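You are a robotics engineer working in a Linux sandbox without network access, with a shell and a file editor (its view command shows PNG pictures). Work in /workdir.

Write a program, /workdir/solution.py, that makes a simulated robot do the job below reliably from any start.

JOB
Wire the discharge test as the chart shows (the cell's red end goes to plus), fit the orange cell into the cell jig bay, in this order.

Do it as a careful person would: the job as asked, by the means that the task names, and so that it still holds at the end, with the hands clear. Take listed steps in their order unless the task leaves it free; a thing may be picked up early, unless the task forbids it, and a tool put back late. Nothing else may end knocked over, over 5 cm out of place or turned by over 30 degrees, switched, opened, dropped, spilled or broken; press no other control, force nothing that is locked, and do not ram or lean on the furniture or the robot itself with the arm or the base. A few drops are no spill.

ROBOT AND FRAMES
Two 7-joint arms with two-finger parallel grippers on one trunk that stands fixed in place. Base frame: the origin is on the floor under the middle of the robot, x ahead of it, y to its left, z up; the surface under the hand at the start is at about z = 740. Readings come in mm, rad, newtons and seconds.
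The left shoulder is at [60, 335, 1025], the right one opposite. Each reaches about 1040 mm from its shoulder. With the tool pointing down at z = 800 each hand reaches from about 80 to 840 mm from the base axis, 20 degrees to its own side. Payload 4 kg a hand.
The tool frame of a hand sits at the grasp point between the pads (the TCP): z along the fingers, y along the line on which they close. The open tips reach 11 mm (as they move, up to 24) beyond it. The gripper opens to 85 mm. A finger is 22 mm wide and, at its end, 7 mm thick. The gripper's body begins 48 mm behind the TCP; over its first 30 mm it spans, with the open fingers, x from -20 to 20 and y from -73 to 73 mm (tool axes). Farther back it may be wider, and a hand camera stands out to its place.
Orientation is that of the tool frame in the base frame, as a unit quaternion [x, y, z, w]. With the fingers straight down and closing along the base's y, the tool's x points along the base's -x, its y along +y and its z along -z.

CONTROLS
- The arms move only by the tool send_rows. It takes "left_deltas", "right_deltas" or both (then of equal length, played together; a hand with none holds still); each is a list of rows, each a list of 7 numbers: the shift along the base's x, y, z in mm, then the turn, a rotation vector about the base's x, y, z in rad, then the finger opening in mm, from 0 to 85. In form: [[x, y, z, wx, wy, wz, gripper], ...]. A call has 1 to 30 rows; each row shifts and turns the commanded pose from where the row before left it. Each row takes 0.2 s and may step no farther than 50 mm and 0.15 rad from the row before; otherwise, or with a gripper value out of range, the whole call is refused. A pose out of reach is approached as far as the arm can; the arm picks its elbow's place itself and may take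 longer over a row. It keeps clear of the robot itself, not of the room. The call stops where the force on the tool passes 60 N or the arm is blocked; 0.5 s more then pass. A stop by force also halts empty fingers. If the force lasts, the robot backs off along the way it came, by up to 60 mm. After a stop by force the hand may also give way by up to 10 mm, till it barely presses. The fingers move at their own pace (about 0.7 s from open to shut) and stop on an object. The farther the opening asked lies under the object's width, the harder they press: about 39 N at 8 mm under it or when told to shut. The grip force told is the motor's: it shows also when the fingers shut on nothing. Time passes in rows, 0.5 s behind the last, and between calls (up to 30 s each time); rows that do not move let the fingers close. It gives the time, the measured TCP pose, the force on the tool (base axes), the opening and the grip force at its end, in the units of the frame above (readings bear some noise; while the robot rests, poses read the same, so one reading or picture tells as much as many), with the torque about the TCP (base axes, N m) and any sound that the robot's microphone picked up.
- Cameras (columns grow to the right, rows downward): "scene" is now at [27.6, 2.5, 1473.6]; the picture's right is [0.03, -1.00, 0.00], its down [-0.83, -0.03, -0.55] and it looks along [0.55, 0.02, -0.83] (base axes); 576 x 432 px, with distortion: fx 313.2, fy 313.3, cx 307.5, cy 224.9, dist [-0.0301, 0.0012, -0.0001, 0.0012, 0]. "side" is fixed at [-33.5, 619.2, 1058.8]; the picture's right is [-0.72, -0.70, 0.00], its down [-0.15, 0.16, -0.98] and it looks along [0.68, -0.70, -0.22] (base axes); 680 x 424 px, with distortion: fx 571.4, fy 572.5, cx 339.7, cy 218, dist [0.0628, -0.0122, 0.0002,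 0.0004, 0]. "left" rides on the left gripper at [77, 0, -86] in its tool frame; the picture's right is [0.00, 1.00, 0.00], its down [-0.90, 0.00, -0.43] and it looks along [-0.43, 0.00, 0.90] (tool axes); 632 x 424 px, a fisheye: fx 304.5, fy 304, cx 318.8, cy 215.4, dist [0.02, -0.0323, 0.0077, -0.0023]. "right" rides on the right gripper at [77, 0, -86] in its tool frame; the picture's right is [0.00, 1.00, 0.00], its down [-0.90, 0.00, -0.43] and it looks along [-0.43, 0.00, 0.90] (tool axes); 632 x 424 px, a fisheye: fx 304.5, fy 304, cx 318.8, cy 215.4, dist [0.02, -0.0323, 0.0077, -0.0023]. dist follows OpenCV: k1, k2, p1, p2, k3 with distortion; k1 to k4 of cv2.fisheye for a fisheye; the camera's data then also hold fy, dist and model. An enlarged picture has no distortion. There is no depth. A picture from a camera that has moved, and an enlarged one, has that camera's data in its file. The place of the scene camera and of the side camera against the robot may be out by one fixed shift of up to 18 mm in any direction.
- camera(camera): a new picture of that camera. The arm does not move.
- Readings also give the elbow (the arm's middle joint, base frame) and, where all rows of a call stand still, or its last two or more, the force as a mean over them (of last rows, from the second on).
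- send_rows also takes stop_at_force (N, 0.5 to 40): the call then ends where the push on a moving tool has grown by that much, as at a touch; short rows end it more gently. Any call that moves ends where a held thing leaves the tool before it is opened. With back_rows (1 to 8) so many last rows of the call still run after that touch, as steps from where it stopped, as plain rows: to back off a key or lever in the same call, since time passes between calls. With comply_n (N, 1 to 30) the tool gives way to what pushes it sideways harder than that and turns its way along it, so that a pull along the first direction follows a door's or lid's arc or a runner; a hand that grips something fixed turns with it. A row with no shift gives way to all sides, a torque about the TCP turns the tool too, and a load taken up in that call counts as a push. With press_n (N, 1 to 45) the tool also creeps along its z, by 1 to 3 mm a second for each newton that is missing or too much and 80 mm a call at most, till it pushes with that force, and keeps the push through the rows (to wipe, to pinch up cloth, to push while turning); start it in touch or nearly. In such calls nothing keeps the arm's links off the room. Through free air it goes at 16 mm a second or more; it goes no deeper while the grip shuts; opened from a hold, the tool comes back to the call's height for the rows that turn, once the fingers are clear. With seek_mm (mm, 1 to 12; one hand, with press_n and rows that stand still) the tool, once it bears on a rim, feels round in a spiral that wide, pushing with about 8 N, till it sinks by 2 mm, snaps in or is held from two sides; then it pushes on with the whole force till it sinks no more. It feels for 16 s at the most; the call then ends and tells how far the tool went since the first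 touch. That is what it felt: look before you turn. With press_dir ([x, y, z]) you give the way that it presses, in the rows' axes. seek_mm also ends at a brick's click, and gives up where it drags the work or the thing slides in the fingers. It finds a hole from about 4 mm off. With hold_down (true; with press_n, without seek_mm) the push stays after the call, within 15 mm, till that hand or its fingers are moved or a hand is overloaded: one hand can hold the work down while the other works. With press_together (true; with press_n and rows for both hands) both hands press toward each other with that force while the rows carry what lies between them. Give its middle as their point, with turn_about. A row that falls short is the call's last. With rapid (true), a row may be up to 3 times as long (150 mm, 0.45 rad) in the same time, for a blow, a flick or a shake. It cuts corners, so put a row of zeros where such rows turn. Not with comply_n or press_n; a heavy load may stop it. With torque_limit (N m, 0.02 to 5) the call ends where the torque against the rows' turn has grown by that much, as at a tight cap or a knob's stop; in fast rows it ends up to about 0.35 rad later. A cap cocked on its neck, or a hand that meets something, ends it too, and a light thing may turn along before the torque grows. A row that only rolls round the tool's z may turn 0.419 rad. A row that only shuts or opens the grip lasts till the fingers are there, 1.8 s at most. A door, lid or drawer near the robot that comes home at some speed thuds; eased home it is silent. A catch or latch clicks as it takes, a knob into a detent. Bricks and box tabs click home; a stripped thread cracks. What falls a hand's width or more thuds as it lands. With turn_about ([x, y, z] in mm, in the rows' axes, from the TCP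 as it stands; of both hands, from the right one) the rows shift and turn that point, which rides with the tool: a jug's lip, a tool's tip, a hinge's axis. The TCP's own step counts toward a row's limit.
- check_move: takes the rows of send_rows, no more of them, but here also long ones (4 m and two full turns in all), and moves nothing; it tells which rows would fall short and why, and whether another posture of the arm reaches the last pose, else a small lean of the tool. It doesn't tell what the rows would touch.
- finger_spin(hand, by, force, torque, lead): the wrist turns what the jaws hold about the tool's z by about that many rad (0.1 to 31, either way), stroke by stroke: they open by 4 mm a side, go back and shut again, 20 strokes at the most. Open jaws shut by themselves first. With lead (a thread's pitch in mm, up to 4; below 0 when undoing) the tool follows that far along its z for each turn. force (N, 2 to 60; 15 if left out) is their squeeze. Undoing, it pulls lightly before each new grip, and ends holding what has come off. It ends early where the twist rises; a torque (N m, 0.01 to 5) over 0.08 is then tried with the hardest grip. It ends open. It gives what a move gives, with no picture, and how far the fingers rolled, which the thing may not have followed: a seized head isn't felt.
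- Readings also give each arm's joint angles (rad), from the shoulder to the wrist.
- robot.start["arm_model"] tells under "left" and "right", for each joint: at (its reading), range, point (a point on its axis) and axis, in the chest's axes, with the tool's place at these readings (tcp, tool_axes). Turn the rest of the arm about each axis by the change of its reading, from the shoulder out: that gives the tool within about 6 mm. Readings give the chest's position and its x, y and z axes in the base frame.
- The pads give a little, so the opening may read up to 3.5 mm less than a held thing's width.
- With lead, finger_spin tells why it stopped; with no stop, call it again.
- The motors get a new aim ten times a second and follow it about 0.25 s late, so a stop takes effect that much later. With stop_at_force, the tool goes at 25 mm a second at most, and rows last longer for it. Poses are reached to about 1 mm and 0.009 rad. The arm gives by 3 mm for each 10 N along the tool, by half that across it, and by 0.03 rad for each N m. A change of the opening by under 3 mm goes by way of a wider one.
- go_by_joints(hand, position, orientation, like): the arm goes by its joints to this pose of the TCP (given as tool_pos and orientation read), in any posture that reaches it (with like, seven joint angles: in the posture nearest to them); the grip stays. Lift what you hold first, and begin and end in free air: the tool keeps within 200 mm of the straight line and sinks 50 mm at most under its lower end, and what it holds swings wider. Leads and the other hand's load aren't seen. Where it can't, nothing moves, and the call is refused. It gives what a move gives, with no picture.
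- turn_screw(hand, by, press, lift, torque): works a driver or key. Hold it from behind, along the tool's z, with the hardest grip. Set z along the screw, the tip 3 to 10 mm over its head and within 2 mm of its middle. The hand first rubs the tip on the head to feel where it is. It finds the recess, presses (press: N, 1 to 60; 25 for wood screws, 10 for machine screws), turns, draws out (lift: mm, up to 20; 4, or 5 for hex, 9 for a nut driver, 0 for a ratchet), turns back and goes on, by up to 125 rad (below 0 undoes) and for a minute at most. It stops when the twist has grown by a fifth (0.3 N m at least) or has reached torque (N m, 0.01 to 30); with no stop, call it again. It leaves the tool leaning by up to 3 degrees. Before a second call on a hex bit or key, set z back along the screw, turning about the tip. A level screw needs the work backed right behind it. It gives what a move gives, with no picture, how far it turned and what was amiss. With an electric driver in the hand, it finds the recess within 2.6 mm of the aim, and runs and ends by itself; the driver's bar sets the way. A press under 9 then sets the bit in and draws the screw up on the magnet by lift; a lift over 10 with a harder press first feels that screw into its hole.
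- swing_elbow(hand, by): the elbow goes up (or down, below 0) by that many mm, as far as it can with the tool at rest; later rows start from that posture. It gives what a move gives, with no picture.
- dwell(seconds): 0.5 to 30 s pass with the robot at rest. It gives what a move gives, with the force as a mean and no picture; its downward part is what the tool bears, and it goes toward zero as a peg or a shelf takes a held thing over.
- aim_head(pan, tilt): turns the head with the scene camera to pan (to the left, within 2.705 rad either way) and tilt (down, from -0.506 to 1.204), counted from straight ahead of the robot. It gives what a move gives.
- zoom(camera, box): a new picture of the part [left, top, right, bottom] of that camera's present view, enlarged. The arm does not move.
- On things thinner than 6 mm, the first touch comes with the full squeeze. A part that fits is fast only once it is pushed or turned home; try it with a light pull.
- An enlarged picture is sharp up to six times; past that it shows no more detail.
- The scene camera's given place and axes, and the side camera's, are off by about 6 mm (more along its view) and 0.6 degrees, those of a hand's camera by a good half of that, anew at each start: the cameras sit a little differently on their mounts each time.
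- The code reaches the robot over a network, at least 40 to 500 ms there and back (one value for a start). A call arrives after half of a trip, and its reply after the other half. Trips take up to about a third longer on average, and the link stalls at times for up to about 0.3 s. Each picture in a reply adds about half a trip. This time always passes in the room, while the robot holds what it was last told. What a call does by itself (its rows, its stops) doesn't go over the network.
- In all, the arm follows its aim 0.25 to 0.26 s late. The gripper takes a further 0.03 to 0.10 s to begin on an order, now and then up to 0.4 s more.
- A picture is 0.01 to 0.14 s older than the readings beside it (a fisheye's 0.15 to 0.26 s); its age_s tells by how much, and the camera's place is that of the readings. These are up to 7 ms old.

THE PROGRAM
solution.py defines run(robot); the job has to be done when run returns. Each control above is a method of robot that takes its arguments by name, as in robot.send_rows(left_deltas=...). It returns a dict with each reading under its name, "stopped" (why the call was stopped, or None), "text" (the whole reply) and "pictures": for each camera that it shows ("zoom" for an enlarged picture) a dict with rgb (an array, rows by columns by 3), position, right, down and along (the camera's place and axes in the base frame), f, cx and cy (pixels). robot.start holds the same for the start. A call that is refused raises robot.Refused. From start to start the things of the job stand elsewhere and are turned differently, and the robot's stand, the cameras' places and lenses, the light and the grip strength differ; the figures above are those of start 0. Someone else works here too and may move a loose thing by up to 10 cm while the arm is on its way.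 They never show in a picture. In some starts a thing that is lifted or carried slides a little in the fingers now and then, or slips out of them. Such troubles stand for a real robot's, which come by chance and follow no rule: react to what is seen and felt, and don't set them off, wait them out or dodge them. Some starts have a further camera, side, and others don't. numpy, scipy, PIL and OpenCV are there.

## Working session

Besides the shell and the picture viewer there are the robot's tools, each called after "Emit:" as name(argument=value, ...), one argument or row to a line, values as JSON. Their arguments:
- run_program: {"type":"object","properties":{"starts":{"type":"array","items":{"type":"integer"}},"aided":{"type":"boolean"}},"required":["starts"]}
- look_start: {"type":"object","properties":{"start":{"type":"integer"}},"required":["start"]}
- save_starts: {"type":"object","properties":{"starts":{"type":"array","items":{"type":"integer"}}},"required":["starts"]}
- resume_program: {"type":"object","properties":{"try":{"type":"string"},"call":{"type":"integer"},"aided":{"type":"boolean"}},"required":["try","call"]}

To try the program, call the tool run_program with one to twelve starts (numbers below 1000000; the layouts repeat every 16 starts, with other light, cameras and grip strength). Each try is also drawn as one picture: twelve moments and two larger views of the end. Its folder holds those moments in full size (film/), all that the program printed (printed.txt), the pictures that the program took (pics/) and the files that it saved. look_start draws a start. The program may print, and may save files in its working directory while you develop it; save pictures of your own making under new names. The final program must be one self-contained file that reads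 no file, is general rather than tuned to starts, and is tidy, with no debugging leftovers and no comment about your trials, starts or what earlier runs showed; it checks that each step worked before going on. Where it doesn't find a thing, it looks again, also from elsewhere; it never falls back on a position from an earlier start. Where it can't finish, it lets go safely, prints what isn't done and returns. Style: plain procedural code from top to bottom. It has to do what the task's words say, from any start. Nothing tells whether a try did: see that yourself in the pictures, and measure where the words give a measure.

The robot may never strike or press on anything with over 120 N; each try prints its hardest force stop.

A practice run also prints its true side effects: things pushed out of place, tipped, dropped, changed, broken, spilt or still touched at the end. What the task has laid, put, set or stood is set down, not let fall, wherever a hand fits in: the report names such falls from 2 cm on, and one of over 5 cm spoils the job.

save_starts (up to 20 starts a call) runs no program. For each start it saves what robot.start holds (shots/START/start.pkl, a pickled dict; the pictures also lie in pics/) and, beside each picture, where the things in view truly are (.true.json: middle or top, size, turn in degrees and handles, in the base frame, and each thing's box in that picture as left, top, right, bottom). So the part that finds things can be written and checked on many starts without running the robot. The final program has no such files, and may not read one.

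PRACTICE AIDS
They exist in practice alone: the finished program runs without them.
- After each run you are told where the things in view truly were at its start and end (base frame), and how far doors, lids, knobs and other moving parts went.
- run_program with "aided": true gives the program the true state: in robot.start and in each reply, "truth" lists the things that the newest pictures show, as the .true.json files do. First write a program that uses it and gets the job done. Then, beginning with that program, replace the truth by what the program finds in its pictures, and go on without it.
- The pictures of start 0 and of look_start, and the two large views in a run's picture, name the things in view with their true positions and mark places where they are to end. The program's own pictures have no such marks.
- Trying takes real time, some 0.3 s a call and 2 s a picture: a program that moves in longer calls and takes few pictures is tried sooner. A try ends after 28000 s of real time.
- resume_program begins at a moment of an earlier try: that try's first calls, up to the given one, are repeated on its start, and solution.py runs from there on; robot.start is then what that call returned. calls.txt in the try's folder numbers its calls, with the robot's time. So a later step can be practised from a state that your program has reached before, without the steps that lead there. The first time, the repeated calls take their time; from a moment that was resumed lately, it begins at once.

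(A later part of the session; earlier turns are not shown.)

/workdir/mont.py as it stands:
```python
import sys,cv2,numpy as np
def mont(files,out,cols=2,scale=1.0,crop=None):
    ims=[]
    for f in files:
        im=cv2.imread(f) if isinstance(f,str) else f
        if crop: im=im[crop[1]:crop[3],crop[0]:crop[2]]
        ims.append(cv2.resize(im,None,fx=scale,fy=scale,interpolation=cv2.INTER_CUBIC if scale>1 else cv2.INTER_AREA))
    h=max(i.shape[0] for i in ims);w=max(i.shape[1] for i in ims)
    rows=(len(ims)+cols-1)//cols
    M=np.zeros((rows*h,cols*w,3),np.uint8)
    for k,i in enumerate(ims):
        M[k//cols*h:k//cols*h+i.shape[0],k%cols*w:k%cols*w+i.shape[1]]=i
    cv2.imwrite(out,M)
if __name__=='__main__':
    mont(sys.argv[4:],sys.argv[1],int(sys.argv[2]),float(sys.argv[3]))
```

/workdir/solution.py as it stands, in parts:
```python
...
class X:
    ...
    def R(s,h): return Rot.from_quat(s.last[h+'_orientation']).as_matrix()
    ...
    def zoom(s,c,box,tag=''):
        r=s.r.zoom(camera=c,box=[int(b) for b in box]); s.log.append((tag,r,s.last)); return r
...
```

```bash
cd /workdir; D=$(ls -d runs/* | tail -1); cut -c1-700 $D/out.txt ; python3 mont.py v/a.png 4 0.6 $(ls $D/pics/*zoom.png | head -8)
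```

```text
move [471.7 206.1 769.5] err [-0.7 -0.1 -0.3]   left [471.0, 206.0, 769.2] F [0.7, 0.2, 0.1] g 19.7 0.1 t 7.7 []
   left [470.9, 205.8, 769.3] F [0.4, 0.0, 0.2] g 12.2 38.6 t 8.7 []
-- 0 0 f
move [557.6 197.5 800.3] err [ 0.5  0.1 -0.1]   left [558.1, 197.6, 800.2] F [0.0, -0.1, 0.5] g 12.2 38.2 t 12.0 []
   left [571.7, 197.5, 799.1] F [2.2, 3.0, -1.4] g 12.2 38.5 t 14.2 ["stopped in row 8 (left hand): the force on the tool changed by as much as was asked; the commanded pose now lies on the row's line, as far along as the tool got"]
[([588.0, 198.0, 776.0], -90.0, 90), ([518.0, 126.0, 746.0], -123.0, 90)]
   left [577.3, 197.6, 799.6] F [-15.2, 5.0, 8.2] g 12.2 38.7 t 16.5 ['heard: snap']
[([593.0, 198.0, 776.0], -90.0, 89), ([518.0, 126.0, 746.0], -124.0, 90)]
   left [577.3, 197.6, 799.6] F [-16.0, 4.3, 7.2] g 12.2 38.9 t 17.8 []
   left [577.2, 197.8, 799.4] F [-10.2, 2.6, 4.7] g 12.2 39.3 t 19.4 []
   left [577.0, 197.8, 799.2] F [-5.9, 3.0, 3.9] g 12.2 39.0 t 20.9 []
   left [576.9, 197.6, 799.0] F [-0.2, 4.0, 2.5] g 12.2 38.8 t 22.5 []
   left [558.6, 196.3, 798.8] F [0.0, -0.6, -1.1] g 12.2 39.0 t 24.8 ['heard: pop']
-- 1.5 0 f
move [557.6 199.  800.3] err [-0.1 -0.8 -0.5]   left [557.5, 198.2, 799.8] F [0.2, 0.6, -0.7] g 12.2 38.3 t 29.4 []
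   left [572.2, 197.8, 799.2] F [-0.2, -0.3, -0.2] g 12.2 39.0 t 32.0 ["stopped in row 10 (left hand): the force on the tool changed by as much as was asked; the commanded pose now lies on the row's line, as far along as the tool got"]
[([588.0, 198.0, 776.0], -90.0, 90), ([519.0, 125.0, 746.0], -123.0, 90)]
   left [577.3, 197.9, 799.3] F [-14.8, 0.3, 6.7] g 12.2 38.8 t 34.3 ['heard: snap']
[([593.0, 198.0, 776.0], -90.0, 90), ([519.0, 124.0, 746.0], -127.0, 90)]
   left [577.3, 197.9, 799.3] F [-15.4, 0.4, 6.5] g 12.2 38.8 t 35.5 []
   left [577.3, 197.9, 799.3] F [-10.8, 0.3, 3.5] g 12.2 38.9 t 37.2 []
   left [577.0, 197.9, 799.0] F [-6.0, 0.2, 1.3] g 12.2 39.1 t 38.7 []
   left [577.0, 197.7, 798.9] F [-0.3, 2.7, -3.2] g 12.2 39.3 t 40.3 []
   left [558.8, 197.8, 800.0] F [0.5, -0.5, 0.2] g 12.2 38.4 t 42.6 ['heard: pop']
-- 0 2.5 f
move [557.6 197.5 802.8] err [ 0.2  0.  -0. ]   left [557.8, 197.5, 802.8] F [-0.1, -0.9, 0.0] g 12.2 39.0 t 45.7 []
   left [571.1, 198.0, 799.3] F [3.2, -0.6, -5.6] g 12.2 38.3 t 47.9 ["stopped in row 9 (left hand): the force on the tool changed by as much as was asked; the commanded pose now lies on the row's line, as far along as the tool got"]
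[([587.0, 198.0, 776.0], -90.0, 90), ([519.0, 124.0, 746.0], -126.0, 90)]
   left [577.5, 197.9, 800.0] F [-14.8, 1.4, 1.0] g 12.2 39.5 t 50.1 ['heard: snap']
[([593.0, 198.0, 776.0], -90.0, 89), ([519.0, 124.0, 746.0], -126.0, 90)]
   left [577.5, 197.9, 800.0] F [-15.4, 0.4, -0.6] g 12.2 38.5 t 51.4 []
   left [577.3, 198.0, 799.7] F [-10.1, -0.3, -1.9] g 12.2 38.8 t 53.0 []
   left [577.2, 198.2, 799.6] F [-3.7, -1.4, -5.3] g 12.2 38.9 t 54.6 []
   left [577.1, 198.1, 799.5] F [-2.7, -1.0, -8.2] g 12.2 39.1 t 56.1 []
   left [558.4, 199.1, 801.4] F [0.1, -0.1, -0.1] g 12.2 38.8 t 59.2 ['heard: pop']
-- -2.5 -2 s
move [557.6 195.  798.3] err [-0.3  0.3 -0. ]   left [557.3, 195.3, 798.3] F [-0.9, 0.6, -0.4] g 12.2 38.3 t 63.0 []
   left [578.2, 197.5, 801.2] F [-1.3, 0.8, 0.0] g 12.2 39.0 t 68.4 ['the left tool went since the first touch: [16.3, 2.1, 2.8]', 'heard: snap', 'stopped in row 3 (left hand): it sank and bears again, or is held from two sides; the commanded pose is now the measured one']
[([593.0, 198.0, 777.0], -90.0, 86), ([519.0, 124.0, 746.0], -126.0, 90)]
   left [578.2, 197.5, 801.2] F [-1.9, 1.5, -0.5] g 12.2 38.7 t 69.6 []
   left [578.1, 197.5, 801.0] F [3.4, 0.4, 0.0] g 12.2 38.6 t 71.2 []
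   left [577.9, 197.5, 800.9] F [8.3, -1.2, -4.5] g 12.2 39.1 t 72.8 []
   left [576.7, 197.6, 800.8] F [10.7, -0.5, -3.2] g 12.2 38.9 t 74.3 []
   left [552.6, 197.2, 801.4] F [0.4, 0.1, -0.1] g 12.2 38.8 t 76.7 ['heard: pop']
-- 0 0 s
move [557.6 197.5 800.3] err [ 0.3 -0.2 -0.4]   left [557.9, 197.3, 799.9] F [-0.6, 0.3, 0.2] g 12.2 38.2 t 79.3 []
   left [577.8, 197.0, 800.9] F [-2.0, 0.7, -0.5] g 12.2 38.4 t 88.9 ['the left tool went since the first touch: [6.3, -1.0, 1.0]', 'heard: snap', 'stopped in row 3 (left hand): it sank and bears again, or is held from two sides; the commanded pose is now the measured one']
[([593.0, 198.0, 777.0], -90.0, 87), ([519.0, 124.0, 746.0], -127.0, 90)]
   left [577.8, 197.0, 800.9] F [-1.1, 0.2, 0.6] g 12.2 39.4 t 90.1 []
   left [577.7, 197.0, 800.8] F [2.6, -0.1, -2.9] g 12.2 38.9 t 91.8 []
   left [577.6, 197.0, 800.6] F [7.9, -0.2, -3.6] g 12.2 38.3 t 93.3 []
   left [575.6, 196.9, 800.7] F [10.3, -0.5, -5.0] g 12.2 39.1 t 94.9 []
   left [551.3, 196.2, 800.7] F [0.2, -0.5, -0.2] g 12.2 39.1 t 97.2 ['heard: pop']
   left [479.9, 200.7, 768.7] F [-0.3, -0.1, -0.2] g 20.0 0.1 t 99.9 []
{'stopped': None, 'text': 'left hand would fall short: row 2 (row 2: joint 7 at its end (1 is at the shoulder); short by 0.0 mm and 0.524 rad; another posture of the arm reaches the last pose)', 'left hand would fall short': 'row 2 (row 2: joint 7 at its end (1 is at the shoulder); short by 0.0 mm and 0.524 rad; another posture of the arm reaches the last pose)', 'truth': [{'name': 'green jumper lead', 'centre': [411.0, 170.0, 743.0], 'corners': [[362.0, 192.0, 742.0], [370.0, 146.0, 742.0], [482.0, 140.0, 746.0], [467.0, 202.0, 746.0]], 'top_z': 746.0}, {'name': 'green plug', 'centre': [497.0, 202.0, 746.0], 'size': [12.0, 12.0, 46.0], 'yaw': -89.0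, 'tilt': 90, 'foot_top_z': [740.0, 752.0]}
{'stopped': None, 'text': 'every row is in reach', 'every row is in reach': '', 'truth': [{'name': 'green jumper lead', 'centre': [411.0, 170.0, 743.0], 'corners': [[362.0, 192.0, 742.0], [370.0, 146.0, 742.0], [482.0, 140.0, 746.0], [467.0, 202.0, 746.0]], 'top_z': 746.0}, {'name': 'green plug', 'centre': [497.0, 202.0, 746.0], 'size': [12.0, 12.0, 46.0], 'yaw': -89.0, 'tilt': 90, 'foot_top_z': [740.0, 752.0]}, {'name': 'green plug', 'centre': [511.0, 134.0, 746.0], 'size': [12.0, 12.0, 46.0], 'yaw': -101.0, 'tilt': 90, 'foot_top_z': [740.0, 752.0]}, {'name': 'yellow jumper lead', 'centre': [453.0, 106.0, 743.0], 'corners': [[403.0, 99.0, 742.0], [504.0, 68.0, 746.0], [525.0, 109.0, 746.0],
left (540, 271) [-60, -40, -20, 20, 40, 60, 90, 120, 180, 220] every row is
left (400, 250) [-60, -40, -20, 20, 40, 60, 90, 120, 180, 220] every row is
left (560, 120) [-60, -40, -20, 20, 40, 60, 90, 120, 180, 220] every row is
left (400, 50) [-90, -60, -40, -20, 20, 40, 60, 90, 120, 180, 220] every row is
left (640, 38) [-60, -40, -20, 20, 40, 60, 90, 120, 180, 220] every row is
left (560, -100) [-60, -40, -20, 20, 40, 60, 90, 120, 180, 220] every row is
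right (560, -250) [-180, -120, -90, -60, -40, -20, 20, 40, 60] every row is
right (400, -300) [-180, -120, -90, -60, -40, -20, 20, 40, 60] every row is
right (560, -100) [-180, -120, -90, -60, -40, -20, 20, 40, 60] every row is
right (560, 50) [-180, -120, -90, -60, -40, -20, 20, 40, 60] every row is
right (400, 50) [-180, -120, -90, -60, -40, -20, 20, 40, 60, 90] every row is
```

View /workdir/v/a.png

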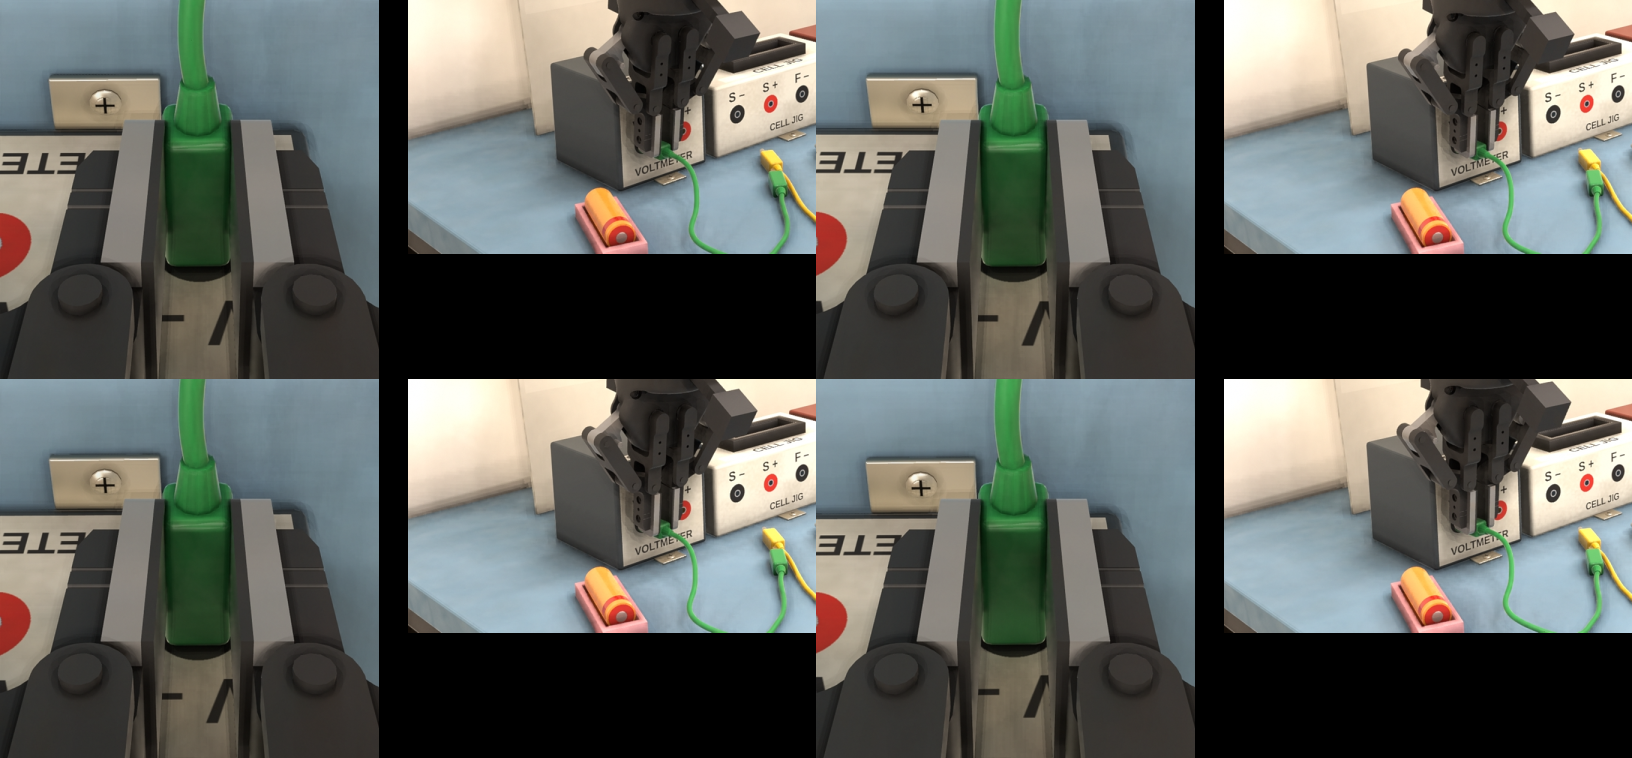

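```bash
cd /workdir; mkdir -p src; cat > src/10_head.py <<'E'
"""Wire the four-wire discharge test as its chart shows, then fit the orange cell.

All work is planned in the bench frame. Its origin lies on the bench under the middle of the
cell jig's front, x points into the instruments, y to the left and z up. Lengths are in mm,
angles in degrees. A tool pose is a place, a yaw about z and a forward lean of the fingers.
"""
import itertools

import cv2
import numpy as np
from scipy import ndimage, optimize, spatial
from scipy.spatial.transform import Rotation

# The instruments: each socket's y and whether its ring is red, each box's y span and height.
SOCKETS = {"V-": (160, False), "V+": (120, True), "S-": (60, False), "S+": (20, True),
           "F-": (-20, False), "F+": (-60, True), "IN": (-115, False), "OUT": (-155, False),
           "L+": (-210, True), "L-": (-250, False)}
SOCKET_Z = 37.0
SOCKET_RING = 17.0
BOXES = [(98, 182, 86), (-92, 92, 76), (-172, -98, 70), (-272, -188, 112)]

# The chart: each lead's left and right socket.
CHART = {"green": ("V-", "S-"), "yellow": ("V+", "S+"), "black": ("F-", "IN"),
         "red": ("F+", "L+"), "white": ("OUT", "L-")}

# The robot.
HANDS = ("left", "right")
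SIDE = {"left": 1, "right": -1}
CAMERA_IN_TOOL = np.array([77.0, 0.0, -86.0])
TIP_REACH = 24.5
FINGER_HALF_WIDTH = 11.0
BENCH_HEIGHT = 740.0
TRAVEL_Z = 150.0
UP = np.array([0.0, 0.0, 1.0])
AHEAD = np.array([1.0, 0.0, 0.0])


class Trouble(Exception):
    """The job cannot go on."""

E
cat > src/20_motion.py <<'E'

# ---------------------------------------------------------------- moving

def turn(axis, degrees):
    return Rotation.from_euler(axis, degrees, degrees=True).as_matrix()


def heading(yaw):
    return np.array([np.cos(np.radians(yaw)), np.sin(np.radians(yaw)), 0.0])


def tool_axes(yaw, lean):
    return turn("z", yaw) @ turn("y", 180.0 - lean)


def wrist_yaw(hand, yaw):
    """The same yaw within the span that this hand's wrist can turn through."""
    return SIDE[hand] * ((SIDE[hand] * yaw + 85.0) % 360.0 - 85.0)


def tool_frame(job, hand):
    """The measured place and axes of the tool in the bench frame."""
    origin, axes = job["bench"][hand]
    reading = job["reading"]
    place = axes.T @ (np.array(reading[hand + "_tool_pos"], float) - origin)
    return place, axes.T @ Rotation.from_quat(reading[hand + "_orientation"]).as_matrix()


def tool_pose(job, hand):
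    place, axes = tool_frame(job, hand)
    yaw = np.degrees(np.arctan2(-axes[0, 1], axes[1, 1]))
    lean = np.degrees(np.arctan2(axes[:, 2] @ heading(yaw), -axes[2, 2]))
    return place, wrist_yaw(hand, yaw), lean


def grip_width(job, hand):
    return job["reading"][hand + "_grip_width"]


def send(job, hand, steps, **options):
    """Play steps (shift and turn in the bench frame); tell whether they ran to their end."""
    axes = job["bench"][hand][1]
    rows = [[*map(float, axes @ s[:3]), *map(float, axes @ s[3:]), float(job["opening"][hand])]
            for s in np.array(steps, float)]
    for first in range(0, len(rows), 30):
        reply = job["robot"].send_rows(**{hand + "_deltas": rows[first:first + 30]}, **options)
        job["reading"] = reply
        if reply["stopped"]:
            return False
    return True


def rest(job, hand, rows=2, **options):
    return send(job, hand, np.zeros((rows, 6)), **options)


def set_grip(job, hand, opening):
    job["opening"][hand] = opening
    rest(job, hand, 1)


def path_steps(job, hand, place, yaw, lean, step):
    """Steps along a straight line from the measured pose to the given one."""
    start, axes = tool_frame(job, hand)
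    _, yaw0, lean0 = tool_pose(job, hand)
    yaw = wrist_yaw(hand, yaw)
    angle = np.hypot(yaw - yaw0, lean - lean0)
    count = int(max(1, np.ceil(np.linalg.norm(place - start) / step), np.ceil(angle / 6.5)))
    steps = []
    for share in np.arange(1, count + 1) / count:
        following = tool_axes(yaw0 + share * (yaw - yaw0), lean0 + share * (lean - lean0))
        steps.append([*(place - start) / count,
                      *Rotation.from_matrix(following @ axes.T).as_rotvec()])
        axes = following
    return steps


def move(job, hand, place, yaw=None, lean=None, step=35.0, within=None, **options):
    """Go to a pose; with `within`, correct the place till it is that near."""
    _, yaw0, lean0 = tool_pose(job, hand)
    pose = np.array(place, float), yaw0 if yaw is None else yaw, lean0 if lean is None else lean
    for _ in range(5 if within else 1):
        if not send(job, hand, path_steps(job, hand, *pose, step), **options):
            return False
        if within and np.linalg.norm(tool_frame(job, hand)[0] - pose[0]) < within:
            break
    return True


def shift(job, hand, by, **options):
    return move(job, hand, tool_frame(job, hand)[0] + by, **options)


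def rise(job, hand, z, **options):
    """Go straight up, unless the tool is that high already."""
    missing = z - tool_frame(job, hand)[0][2]
    return missing < 4 or shift(job, hand, missing * UP, **options)


def press(job, hand, way, force, rows=6, **options):
    direction = [float(c) for c in job["bench"][hand][1] @ way]
    return rest(job, hand, rows, press_n=force, press_dir=direction, **options)


def park(job, hand):
    """Take the hand up and to its own side, out of the way of the other."""
    origin, axes = job["bench"][hand]
    place = axes.T @ ([330.0, SIDE[hand] * 340.0, BENCH_HEIGHT + 290.0] - origin)
    if np.linalg.norm(tool_frame(job, hand)[0] - place) > 15:
        rise(job, hand, TRAVEL_Z)
        move(job, hand, place, 0.0, 0.0, step=45.0)


def take_over(job, hand):
    park(job, "left" if hand == "right" else "right")

E
cat > src/30_camera.py <<'E'

# ---------------------------------------------------------------- pictures

def remount(place, axes, mount):
    """A camera's pose, put right by the shift and turn found for its mount."""
    return place + axes @ mount[:3], axes @ Rotation.from_rotvec(mount[3:]).as_matrix()


def as_view(picture, bench, mount):
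    origin, bench_axes = bench
    given = (np.array(picture["position"], float),
             np.array([picture["right"], picture["down"], picture["along"]], float).T)
    place, axes = remount(*given, mount)
    return {"rgb": picture["rgb"], "f": picture["f"], "given": given,
            "centre": np.array([picture["cx"], picture["cy"]]),
            "place": bench_axes.T @ (place - origin), "axes": bench_axes.T @ axes}


def project(view, points):
    local = (np.asarray(points) - view["place"]) @ view["axes"]
    return view["centre"] + view["f"] * local[..., :2] / np.maximum(local[..., 2:], 1.0)


def rays(view, pixels):
    flat = (np.asarray(pixels, float) - view["centre"]) / view["f"]
    return np.concatenate([flat, np.ones_like(flat[..., :1])], -1) @ view["axes"].T


def at_height(view, pixels, z):
    """Where the rays of these pixels cross the level z."""
    ray = rays(view, pixels)
    return view["place"] + ray * ((z - view["place"][2]) / np.minimum(ray[..., 2], -1e-3))[..., None]


def sample(image, pixels, outside=0.0):
    return ndimage.map_coordinates(image, [pixels[..., 1], pixels[..., 0]], order=1, cval=outside)


def look(job, hand, target, radius):
    """An enlarged picture from the hand's camera of what lies within radius of the target."""
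    lens = job["robot"].start["pictures"][hand]
    place, axes = tool_frame(job, hand)
    camera_axes = axes @ np.array([[0, 1, 0], [-0.903, 0, -0.43], [-0.43, 0, 0.903]]).T
    local = (target - place - axes @ CAMERA_IN_TOOL) @ camera_axes
    flat = local[:2] / local[2] + np.array([[-1], [1]]) * radius / local[2]
    rim = np.array([flat[0], flat[1], [flat[0, 0], flat[1, 1]], [flat[1, 0], flat[0, 1]]])
    slope = np.linalg.norm(rim, axis=1, keepdims=True) + 1e-9
    pixels = [lens["cx"], lens["cy"]] + lens["f"] * rim * np.arctan(slope) / slope
    size = np.array(lens["rgb"].shape[1::-1])
    low = np.clip(pixels.min(0), 0, size - 40)
    high = np.clip(pixels.max(0), low + 40, size)
    rest(job, hand, 1)
    reply = job["robot"].zoom(camera=hand, box=[int(c) for c in (*low, *high)])
    return as_view(reply["pictures"]["zoom"], job["bench"][hand], job["mount"][hand])


def look_from(job, hand, camera_place, yaw, lean, target, radius):
    place = camera_place - tool_axes(yaw, lean) @ CAMERA_IN_TOOL
    rise(job, hand, min(place[2], TRAVEL_Z))
    move(job, hand, place, yaw, lean)
    return look(job, hand, np.array(target, float), radius)


def top_view(view, low, high, z, scale):
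    """The picture laid flat on the level z; rows run along x, columns along y, from low on."""
    x, y = np.meshgrid(np.arange(low[0], high[0], 1 / scale), np.arange(low[1], high[1], 1 / scale),
                       indexing="ij")
    pixels = project(view, np.stack([x, y, np.full_like(x, z)], -1)).astype(np.float32)
    return pixels

E
cat > src/40_survey.py <<'E'

# ---------------------------------------------------------------- finding the instruments

def socket_place(name):
    return np.array([0.0, SOCKETS[name][0], SOCKET_Z])


def ring_blobs(view):
    """The middles of the dark or red ellipses that have a socket's size, and which are red."""
    rgb = cv2.GaussianBlur(view["rgb"].astype(np.float32), (0, 0), 0.8)
    kernel = np.ones((int(view["f"] * 0.14) | 1,) * 2, np.uint8)
    dark = rgb[..., 1] < 0.6 * cv2.morphologyEx(rgb[..., 1], cv2.MORPH_CLOSE, kernel)
    outlines, family = cv2.findContours(dark.astype(np.uint8), cv2.RETR_CCOMP, cv2.CHAIN_APPROX_NONE)
    middles, red = [], []
    for k, outline in enumerate(outlines):
        if family[0, k, 3] >= 0 or len(outline) < 16:
            continue
        middle, (short, long), _ = cv2.fitEllipse(outline)
        if not short > 3 or abs(cv2.contourArea(outline) / (np.pi / 4 * short * long) - 1) > 0.06:
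            continue
        depth = (at_height(view, middle, SOCKET_Z) - view["place"]) @ view["axes"][:, 2]
        if not 0.7 < long * depth / view["f"] / SOCKET_RING < 1.6:
            continue
        inside = (outline[:, 0] - middle) * 0.65 + middle
        middles.append(middle)
        red.append(np.median(sample(rgb[..., 0], inside) / (sample(rgb[..., 1], inside) + 8)) > 1.6)
    return np.array(middles).reshape(-1, 2), np.array(red, bool)


def match_sockets(view):
    """Lay the row of sockets over the picture's rings: pixels by name, and the row's frame."""
    pixels, red = ring_blobs(view)
    spots = at_height(view, pixels, SOCKET_Z)[:, :2]
    names = list(SOCKETS)
    model = np.array([SOCKETS[n][0] for n in names], float)
    same_colour = red[None] == np.array([SOCKETS[n][1] for n in names])[:, None]
    best = (0, {}, None)
    for i, j in itertools.permutations(range(len(spots)), 2):
        span = spots[i] - spots[j]
        if span[1] < abs(span[0]):
            continue
        for a, b in itertools.combinations(range(len(names)), 2):
            scale = np.linalg.norm(span) / (model[a] - model[b])
            if not (same_colour[a, i] and same_colour[b, j] and 0.9 < scale < 1.1):
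                continue
            left = span / (model[a] - model[b])
            row = spots[i] + np.outer(model - model[a], left)
            gaps = np.where(same_colour, spatial.distance.cdist(row, spots), np.inf)
            score = np.maximum(1 - (gaps.min(1) / 6) ** 2, 0).sum()
            if score > best[0]:
                seen = {n: pixels[g.argmin()] for n, g in zip(names, gaps) if g.min() < 6}
                frame = spots[i] - model[a] * left, np.degrees(np.arctan2(-left[0], left[1]))
                best = (score, seen, frame)
    return best[1:]


def find_instruments(job):
    """Set a first bench frame from a far picture of the sockets."""
    for hand, x, y, z in [("left", 230, 0, 260), ("left", 300, 120, 240), ("right", 280, -120, 240),
                          ("right", 150, 0, 280), ("left", 200, 280, 280)]:
        take_over(job, hand)
        view = look_from(job, hand, np.array([x, y, z]), 0.0, 28.0, [x + 300, y, SOCKET_Z], 360)
        seen, frame = match_sockets(view)
        if len(seen) >= 7:
            bench = np.array([*frame[0], BENCH_HEIGHT]), turn("z", frame[1])
            job["bench"] = {h: bench for h in HANDS}
            return
    raise Trouble("the instruments' sockets were not found")


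def fit_bench(sightings, bench):
    """Fit the bench frame and the camera's mount to sockets seen from several poses."""
    def misses(guess):
        axes = turn("z", guess[3])
        parts = [guess[4:7] / 15, guess[7:] / 0.03]
        for view, seen in sightings:
            place, camera_axes = remount(*view["given"], guess[4:])
            points = guess[:3] + np.array([socket_place(n) for n in seen]) @ axes.T
            pixels = project({**view, "place": place, "axes": camera_axes}, points)
            parts.append((pixels - np.array(list(seen.values()))).ravel())
        return np.concatenate(parts)

    yaw = np.degrees(np.arctan2(bench[1][1, 0], bench[1][0, 0]))
    fit = optimize.least_squares(misses, np.r_[bench[0], yaw, np.zeros(6)], loss="soft_l1",
                                 f_scale=0.5, x_scale=np.r_[np.ones(7), np.full(3, 0.005)])
    return (fit.x[:3], turn("z", fit.x[3])), fit.x[4:], np.percentile(np.abs(fit.fun[6:]), 80)


def calibrate(job, hand):
    """Measure the bench frame for this hand, and how its camera really sits."""
    take_over(job, hand)
    target = np.array([0.0, 50.0 if hand == "left" else -130.0, SOCKET_Z])
    sightings = []
    for extra in (0.0, 40.0):
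        for yaw, lean, slope, distance in [(-45, 25, 38, 215), (-25, 45, 28, 210), (0, 0, 55, 235),
                                           (0, 48, 24, 215), (25, 10, 48, 225), (45, 30, 35, 215)]:
            yaw *= SIDE[hand]
            way = heading(yaw) * np.cos(np.radians(slope)) - UP * np.sin(np.radians(slope))
            view = look_from(job, hand, target - way * (distance + extra), yaw, lean, target, 130)
            seen, frame = match_sockets(view)
            if len(seen) >= 4 and np.linalg.norm(frame[0]) < 30:
                sightings.append((view, seen))
        if len(sightings) >= 5:
            bench, mount, miss = fit_bench(sightings, job["bench"][hand])
            if miss < 1.0:
                job["bench"][hand], job["mount"][hand] = bench, mount
                return
    raise Trouble(f"the {hand} camera could not be set against the sockets")


def new_job(robot):
    return {"robot": robot, "reading": robot.start,
            "bench": {h: (BENCH_HEIGHT * UP, np.eye(3)) for h in HANDS},
            "mount": {h: np.zeros(6) for h in HANDS},
            "opening": {h: 85.0 for h in HANDS},
            "wired": set(), "cell fitted": False}

E
cat > src/dev.py <<'E'

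import pickle, builtins, time
np.set_printoptions(precision=1,suppress=True,linewidth=170)
_f=open('out.txt','w')
def print(*a,**k): builtins.print(*a,file=_f,**k); _f.flush()
def truth(job,hand,name,r=None):
    r=r or job['robot'].camera(camera='scene')
    o,A=job['bench'][hand]; by=np.degrees(np.arctan2(A[1,0],A[0,0]))
    return [(A.T@(np.array(t['centre'])-o),(t['yaw']+90-by+180)%360-180,t['tilt']) for t in r['truth'] if t['name']==name]
_fb=fit_bench
def fit_bench(s,b):
    r=_fb(s,b); print('bench',np.round(r[0][0],2).tolist(),round(np.degrees(np.arctan2(r[0][1][1,0],r[0][1][0,0])),2),'mount',r[1][:3],np.degrees(r[1][3:]),'miss %.2f'%r[2],[len(x[1]) for x in s]); return r
E
cat > e5.py <<'E'
def run(robot):
    job=new_job(robot); data=[]
    try: go(job,data)
    finally: pickle.dump((job['bench'],data),open('data.pkl','wb'))
def go(job,data):
    robot=job['robot']
    find_instruments(job)
    for h in('right','left'): calibrate(job,h)
    T=lambda h,r:{c:truth(job,h,c+' plug',r) for c in CHART}
    for col in CHART:
      h='left' if col in('green','yellow') else 'right'
      take_over(job,h)
      for k in ((0,1) if col in('green','black') else (1,0)):
        sock=CHART[col][k]
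        job['opening'][h]=85
        y0=90 if h=='left' else -170
        v=look_from(job,h,np.array([-110,y0,310.]),0,0,[-125,y0,0],200)
        r=robot.camera(camera='scene')
        data.append(('over',h,v,T(h,r)))
        P=sorted([t for t in truth(job,h,col+' plug',r) if not(t[0][2]>30 and t[0][0]>-12)],key=lambda t:-t[0][1])
        if not P: continue
        c,yaw,tilt=P[0] if k==0 else P[-1]
        print(col,sock,c,round(yaw),tilt)
        vs=[look_from(job,h,np.array([min(c[0]+dx,-50),c[1]+dy,235.]),0,0,c,85) for dx,dy in((-75,0),(10,60),(10,-60))]
        data.append(('local',h,vs,T(h,r),col,c))
        if abs(yaw)>60 or c[0]>-35: print('skip');continue
        a=heading(yaw); lean=8; R=tool_axes(yaw,lean)
        tcp=c-a*12+UP*(-0.5)-R[:,2]*TIP_REACH
        job['opening'][h]=19
        move(job,h,tcp+UP*60,yaw,lean)
        move(job,h,tcp+UP*12,yaw,lean,within=.8)
        if not move(job,h,tcp,yaw,lean,within=.7,stop_at_force=6,step=4): print('stopped',job['reading']['stopped'][:60])
        set_grip(job,h,0)
        p,A=tool_frame(job,h); tip=A.T@(c+a*23-p)
        w=grip_width(job,h)
        v1=look(job,h,p+A@[-5,0,20],28)
        rise(job,h,90,step=15)
        goal=socket_place(sock)-tool_axes(0,lean)@tip
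        move(job,h,[goal[0]-10,goal[1],90],0,lean,step=20)
        move(job,h,goal-AHEAD*5,0,lean,within=.8,step=15)
        p,A=tool_frame(job,h)
        v2=look(job,h,p+A@[-5,0,20],28)
        data.append(('hand',h,(v1,v2),tip,col,(p,A),truth(job,h,col+' plug')))
        move(job,h,goal+AHEAD*20,0,lean,step=2,stop_at_force=6)
        d1=(tool_frame(job,h)[0]-goal)
        if d1[0]>4: press(job,h,AHEAD,16,rows=8)
        else: press(job,h,AHEAD,18,rows=3,seek_mm=6)
        d2=(tool_frame(job,h)[0]-goal); snd='snap' in job['reading']['text']
        press(job,h,-AHEAD,4,rows=6)
        d3=(tool_frame(job,h)[0]-goal)
        print('   w',w,grip_width(job,h),d1,d2,snd,d3,job['reading'][h+'_ft_force'])
        set_grip(job,h,21)
        shift(job,h,[-8,0,70],step=20)
    h='left';take_over(job,h)
    job['opening'][h]=85
    c,yaw,_=truth(job,h,'orange cell')[0]
    vs=[look_from(job,h,np.array([min(c[0]+dx,-50),c[1]+dy,235.]),0,0,c,85) for dx,dy in((-75,0),(10,60),(10,-60))]
    data.append(('cell',h,vs,(c,yaw)))
    vs=[look_from(job,h,np.array([-20,dy,270.]),0,0,[40,0,75],85) for dy in(50,-50)]
    data.append(('bay',h,vs))
    park(job,h)
E
cat > mk.sh <<'E'
#!/bin/bash
cat src/[0-9]*.py src/dev.py $@ > solution.py
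python3 -m py_compile solution.py
E
./mk.sh e5.py
```

```text
(no output)
```

Emit:
run_program(
  starts=[1],
  aided=true,
)

```text
start 1: the program ran to its end; ended at 526 s after 363 calls; force stops 0; side effects: none; picture: runs/006_start1/film.png
truly, at the start (base frame, mm): green jumper lead middle [331.0, 204.0, 743.0]; green plug middle [428.0, 211.0, 746.0], turned -101.0 degrees; green plug middle [419.0, 162.0, 746.0], turned -100.0 degrees; yellow jumper lead middle [308.0, 40.0, 743.0]; yellow plug middle [380.0, 105.0, 746.0], turned -62.0 degrees; yellow plug middle [403.0, 61.0, 746.0], turned -62.0 degrees; black jumper lead middle [330.0, -26.0, 746.0]; black plug middle [423.0, -3.0, 746.0], turned -88.0 degrees; black plug middle [424.0, -53.0, 746.0], turned -88.0 degrees; red jumper lead middle [263.0, -65.0, 743.0]; red plug middle [360.0, -68.0, 746.0], turned -106.0 degrees; red plug middle [346.0, -116.0, 746.0], turned -106.0 degrees; white jumper lead middle [335.0, -185.0, 743.0]; white plug middle [432.0, -179.0, 746.0], turned -101.0 degrees; white plug middle [422.0, -228.0, 746.0], turned -101.0 degrees; orange cell middle [474.0, 284.0, 754.0], turned -74.0 degrees
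truly, at the end (base frame, mm): green jumper lead middle [389.0, 186.0, 753.0]; green plug middle [491.0, 198.0, 776.0], turned -90.0 degrees; green plug middle [467.0, 132.0, 746.0], turned -107.0 degrees; yellow jumper lead middle [380.0, 148.0, 753.0]; yellow plug middle [490.0, 158.0, 776.0], turned -90.0 degrees; yellow plug middle [422.0, 53.0, 746.0], turned -137.0 degrees; black jumper lead middle [383.0, -63.0, 754.0]; black plug middle [446.0, 11.0, 746.0], turned -56.0 degrees; black plug middle [491.0, -77.0, 776.0], turned -90.0 degrees; red jumper lead middle [374.0, -163.0, 753.0]; red plug middle [383.0, -52.0, 746.0], turned -22.0 degrees; red plug middle [491.0, -172.0, 776.0], turned -90.0 degrees; white jumper lead middle [389.0, -203.0, 753.0]; white plug middle [469.0, -156.0, 746.0], turned -77.0 degrees; white plug middle [490.0, -212.0, 776.0], turned -90.0 degrees; orange cell middle [474.0, 284.0, 754.0], turned -74.0 degrees
```

```bash
cd /workdir; D=$(ls -d runs/* | tail -1); cut -c1-300 $D/out.txt; ls $D/film
```

```text
bench [500.87, 37.79, 738.95] 0.02 mount [ 0.2  0.6 -6.1] [ 0.2 -0.3  0.5] miss 0.24 [6, 8, 5, 6, 5, 5]
bench [500.3, 38.81, 739.24] 0.1 mount [ 0.3  0.6 -0. ] [ 0.1  0.1 -0.1] miss 0.27 [6, 8, 6, 6, 5, 5]
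green V- [-72.  172.3   6.8] -11 90
   w 12.1 12.1 [10.6 -0.7  0.1] [16.2 -0.6  0.5] True [13.7 -0.9 -0.1] [4.1, -0.1, -1.1]
green S- [-33.1  93.2   6.8] -17 90
skip
yellow S+ [-97.3  22.4   6.8] 28 90
   w 0.3 0.3 [20.6 -0.4 -0.4] [67.9 -0.5 -0.6] False [58.5 -0.1 -0.6] [0.3, -0.8, -0.6]
yellow V+ [-120.2   66.4    6.8] 28 90
   w 12.0 12.0 [10.8 -0.4 -0.4] [16.2 -0.5 -0.3] True [13.1 -0.3 -0.7] [3.5, -0.5, -2.3]
black F- [-77.9 -40.8   7. ] 2 90
   w 0.0 0.0 [ 12.1 -13.5  -1.2] [ 36.3 -14.2  -1.6] False [ 26.7 -14.5  -0.9] [0.2, 1.1, -0.3]
black IN [-76.9 -90.8   7. ] 2 90
   w 12.2 12.2 [9.4 1.2 0.5] [15.1  1.7  0.5] True [12.7  1.7  0.1] [4.4, 3.3, -1.0]
red L+ [-154.9 -153.7    7. ] -16 90
   w 12.1 12.1 [10.6  0.3 -0.3] [15.8  0.8  0.1] True [13.6  0.7 -0.5] [4.2, 2.4, -1.2]
red F+ [-117.9  -89.7    7. ] 67 90
skip
white L- [ -79.  -265.8    7. ] -11 90
   w 12.0 12.0 [ 9.2  0.5 -0.1] [15.   0.4  0.3] True [11.6  0.4 -0.2] [3.8, 1.1, -2.5]
white OUT [ -31.9 -193.8    7. ] 13 90
skip
00_0s.png
01_38s.png
02_62s.png
03_99s.png
04_134s.png
05_178s.png
06_215s.png
07_285s.png
08_352s.png
09_438s.png
10_472s.png
11_526s.png
```

```bash
cd /workdir; D=runs/006_start1; cat > lib.py <<'E'
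import glob,pickle,sys
exec(''.join(open(f).read() for f in sorted(glob.glob('/workdir/src/[0-9]*.py'))))
from mont import mont
np.set_printoptions(precision=1,suppress=True,linewidth=170)
def bgr(v): return v['rgb'][...,::-1].copy()
E
awk '{d=$2-p;p=$2; s[$4]+=d; n[$4]++} END{for(k in s)print k,s[k],n[k]}' $D/calls.txt; sed -n 1,12p $D/calls.txt; sed -n 48,82p $D/calls.txt | awk '{printf "%s:%s ",$2,substr($4,1,1)}'; ls -la --time-style=full-iso $D/pics | awk '{print $7,$9}' | grep png | sed -n '1p;5p;18p;20p;24p;28p;60p;85p'; python3 -c "
from lib import *
b,d=pickle.load(open('$D/data.pkl','rb'))
H=[x for x in d if x[0]=='hand']
for x in H: print(x[4],x[6])
mont([bgr(x[2][0]) for x in H]+[bgr(x[2][1]) for x in H],'v/a.png',7,0.42)
mont([bgr(x[2]) for x in d if x[0]=='over'],'v/b.png',5,0.6)
"
```

```text
camera 12.9 18
zoom 36.2 72
send_rows 476.6 273
1 5.0 s send_rows
2 8.3 s send_rows
3 10.3 s send_rows
4 10.7 s zoom
5 14.9 s send_rows
6 18.2 s send_rows
7 19.5 s send_rows
8 19.9 s zoom
9 21.6 s send_rows
10 26.2 s send_rows
11 27.4 s send_rows
12 27.9 s zoom
82.1:s 84.1:s 85.3:s 85.8:z 86.5:c 88.5:s 89.7:s 90.2:z 92.8:s 94.7:s 95.2:z 97.2:s 98.3:s 98.9:z 101.2:s 102.6:s 103.9:s 105.2:s 106.8:s 108.4:s 109.6:s 110.2:z 112.2:s 114.0:s 115.4:s 116.6:s 117.1:z 117.8:c 121.2:s 123.8:s 125.9:s 127.3:s 129.1:s 130.8:s 132.3:s 00:00:00.000000000 000_left.png
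00:00:00.000000000 006_zoom.png
00:00:00.000000000 064_zoom.png
00:00:00.000000000 068_zoom.png
00:00:00.000000000 092_zoom.png
00:00:00.000000000 108_zoom.png
00:00:00.000000000 267_zoom.png
00:00:00.000000000 371_scene.png
green [(array([-28. , 160.2,  37.8]), np.float64(-0.09795273748090949), 90), (array([-48.1, 101.3,   6.8]), np.float64(-12.09795273748091), 90)]
yellow [(array([-120.2,   66.4,    6.8]), np.float64(27.90204726251909), 90), (array([-97.3,  22.4,   6.8]), np.float64(27.90204726251909), 90)]
yellow [(array([-28.1, 119.2,  36.8]), np.float64(-0.09795273748090949), 90), (array([-80.3,  17.3,   6.8]), np.float64(-41.09795273748091), 90)]
black [(array([-77.9, -40.8,   7. ]), np.float64(1.9773999015797585), 90), (array([-76.9, -90.8,   7. ]), np.float64(1.9773999015797585), 90)]
black [(array([-66.9, -35.8,   7. ]), np.float64(28.97739990157976), 90), (array([ -26.9, -116.8,   38. ]), np.float64(-0.022600098420241466), 90)]
red [(array([-118.9,  -90.7,    7. ]), np.float64(61.97739990157976), 90), (array([ -29. , -210.8,   37. ]), np.float64(-0.022600098420241466), 90)]
white [(array([ -50. , -204.8,    7. ]), np.float64(10.977399901579759), 90), (array([ -27. , -249.8,   37. ]), np.float64(-0.022600098420241466), 90)]
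```

View /workdir/v/a.png

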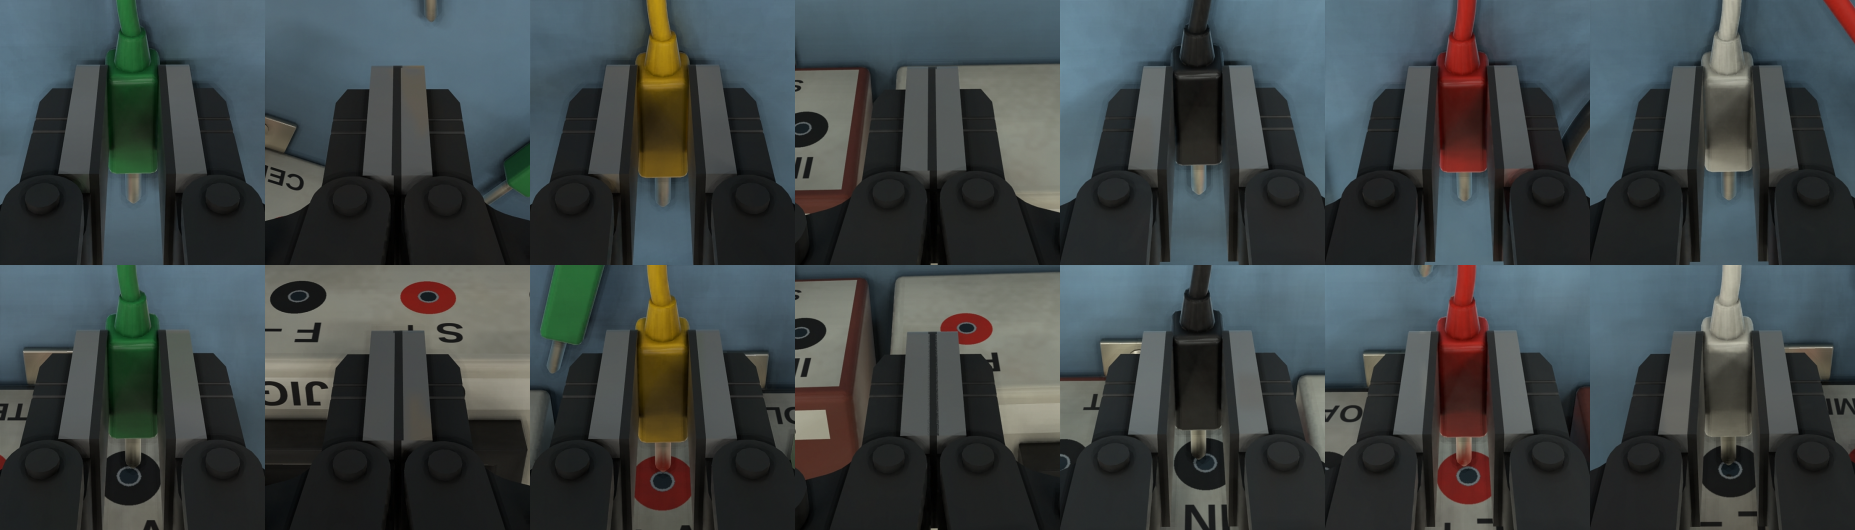

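View /workdir/v/b.png

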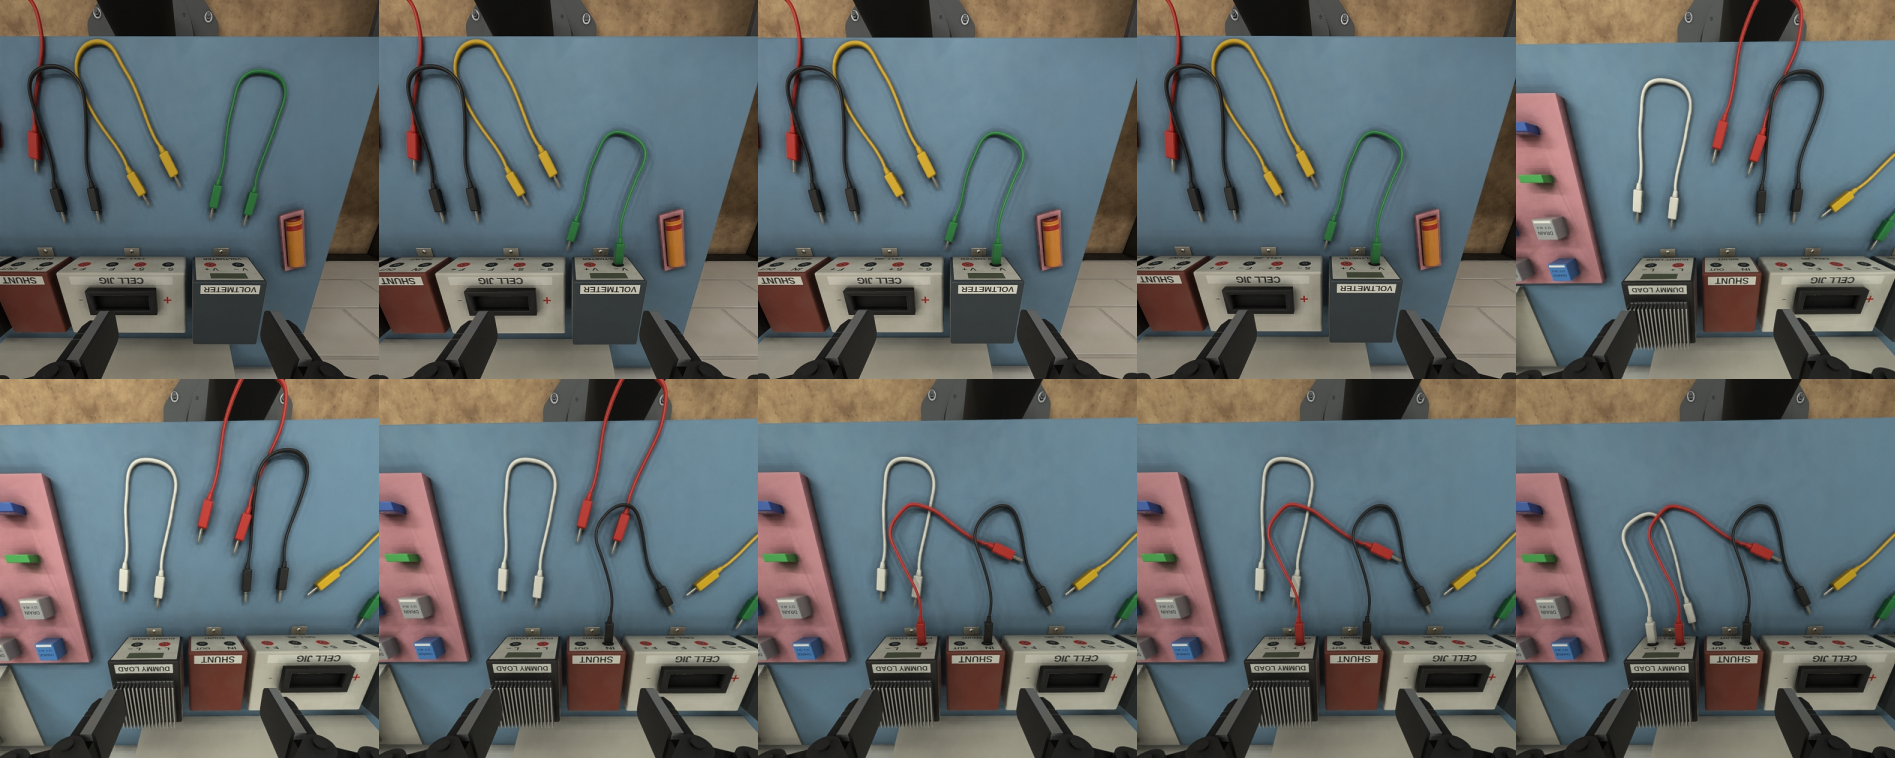

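```bash
cd /workdir; D=runs/006_start1; awk '$2>150 && $2<260 {printf "%s|%s:%s ",$1,$2,substr($4,1,1)}' $D/calls.txt; python3 mont.py v/a.png 3 0.8 $D/film/0[4-9]*.png;  python3 -c "
from lib import *
b,d=pickle.load(open('$D/data.pkl','rb'))
for x in d:
  if x[0]=='hand': print(x[4],x[2][0]['place'],x[2][0]['axes'][:,2].round(2).tolist(),x[3])
  if x[0]=='local': print(x[4],x[5],[v['place'] for v in x[2]])
"
```

```text
98|150.2:c 99|152.3:s 100|153.4:s 101|154.1:z 102|156.0:s 103|157.2:s 104|157.6:z 105|159.8:s 106|160.9:s 107|161.5:z 108|163.5:s 109|164.8:s 110|166.0:s 111|167.2:s 112|168.5:s 113|169.7:s 114|171.4:s 115|172.8:s 116|174.0:s 117|175.2:s 118|176.4:s 119|177.9:s 120|179.1:s 121|179.6:z 122|181.2:s 123|182.9:s 124|184.4:s 125|185.8:s 126|187.1:s 127|187.5:z 128|188.2:c 129|192.0:s 130|194.6:s 131|196.8:s 132|198.3:s 133|200.1:s 134|201.9:s 135|203.1:s 136|203.6:z 137|204.3:c 138|206.3:s 139|207.6:s 140|208.0:z 141|210.5:s 142|212.6:s 143|213.1:z 144|215.1:s 145|216.3:s 146|216.8:z 147|219.1:s 148|220.4:s 149|222.1:s 150|223.4:s 151|224.9:s 152|226.1:s 153|226.6:z 154|228.6:s 155|230.9:s 156|232.4:s 157|233.6:s 158|234.1:z 159|234.8:c 160|238.2:s 161|240.8:s 162|243.0:s 163|244.8:s 164|246.6:s 165|247.9:s 166|250.2:s 167|252.9:s 168|254.1:s 169|254.6:z 170|255.3:c 171|257.5:s 172|258.7:s 173|259.1:z green [-72.  172.3   6.8] [array([-146.7,  173.2,  235.5]), array([-61.5, 231.4, 235.9]), array([-59.9, 113.7, 235.7])]
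green [-172.7  193.6  106.3] [0.54, -0.1, -0.83] [-34.5  -0.1  29.1]
green [-33.1  93.2   6.8] [array([-107.8,   94.8,  234.3]), array([-49.3, 153.9, 235.7]), array([-48.2,  35.2, 236. ])]
yellow [-97.3  22.4   6.8] [array([-171. ,   23. ,  236.8]), array([-86.2,  82.8, 236.3]), array([-86.1,   0.1, 235.8])]
yellow [-162.1  -13.8  157.2] [0.48, 0.21, -0.85] [-4.6 10.2 73. ]
yellow [-120.2   66.4    6.8] [array([-194.9,   68.1,  236.8]), array([-108.8,  127.2,  235.1]), array([-109.1,    7.7,  235.9])]
yellow [-211.4   18.3  105.3] [0.49, 0.26, -0.83] [-35.1   0.1  28.7]
black [-77.9 -40.8   7. ] [array([-142.9,  -70.8,  258.1]), array([-140.4,  -70. ,  258.1]), array([ -69.7, -100.7,  240.9])]
black [-133.7  -73.6  183.9] [0.51, 0.01, -0.86] [16.2 30.9 92.2]
black [-76.9 -90.8   7. ] [array([-153.4,  -90.9,  240.7]), array([-128.5,  -73.1,  239.8]), array([ -67.9, -151.3,  241.4])]
black [-181.4  -95.7  111.7] [0.55, 0.01, -0.84] [-33.1   1.6  29.4]
red [-154.9 -153.7    7. ] [array([-231.2, -154.5,  240.9]), array([-146. ,  -94.6,  239.4]), array([-145.7, -213.4,  242. ])]
red [-257.1 -124.6  110.1] [0.53, -0.16, -0.83] [-35.2   0.6  28.7]
red [-117.9  -89.7    7. ] [array([-195. ,  -89.3,  240.4]), array([-168.3,  -72.8,  241.2]), array([-109.1, -150.8,  240.1])]
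white [ -79.  -265.8    7. ] [array([-156.4, -266.1,  240.5]), array([ -70.9, -204.5,  240.9]), array([ -70.4, -327.4,  240.7])]
white [-183.2 -245.7  109.8] [0.54, -0.11, -0.83] [-34.5   0.2  28.9]
white [ -31.9 -193.8    7. ] [array([-108.7, -193.8,  240.7]), array([ -51.9, -132.6,  241.5]), array([ -51.7, -255.1,  239.6])]
```

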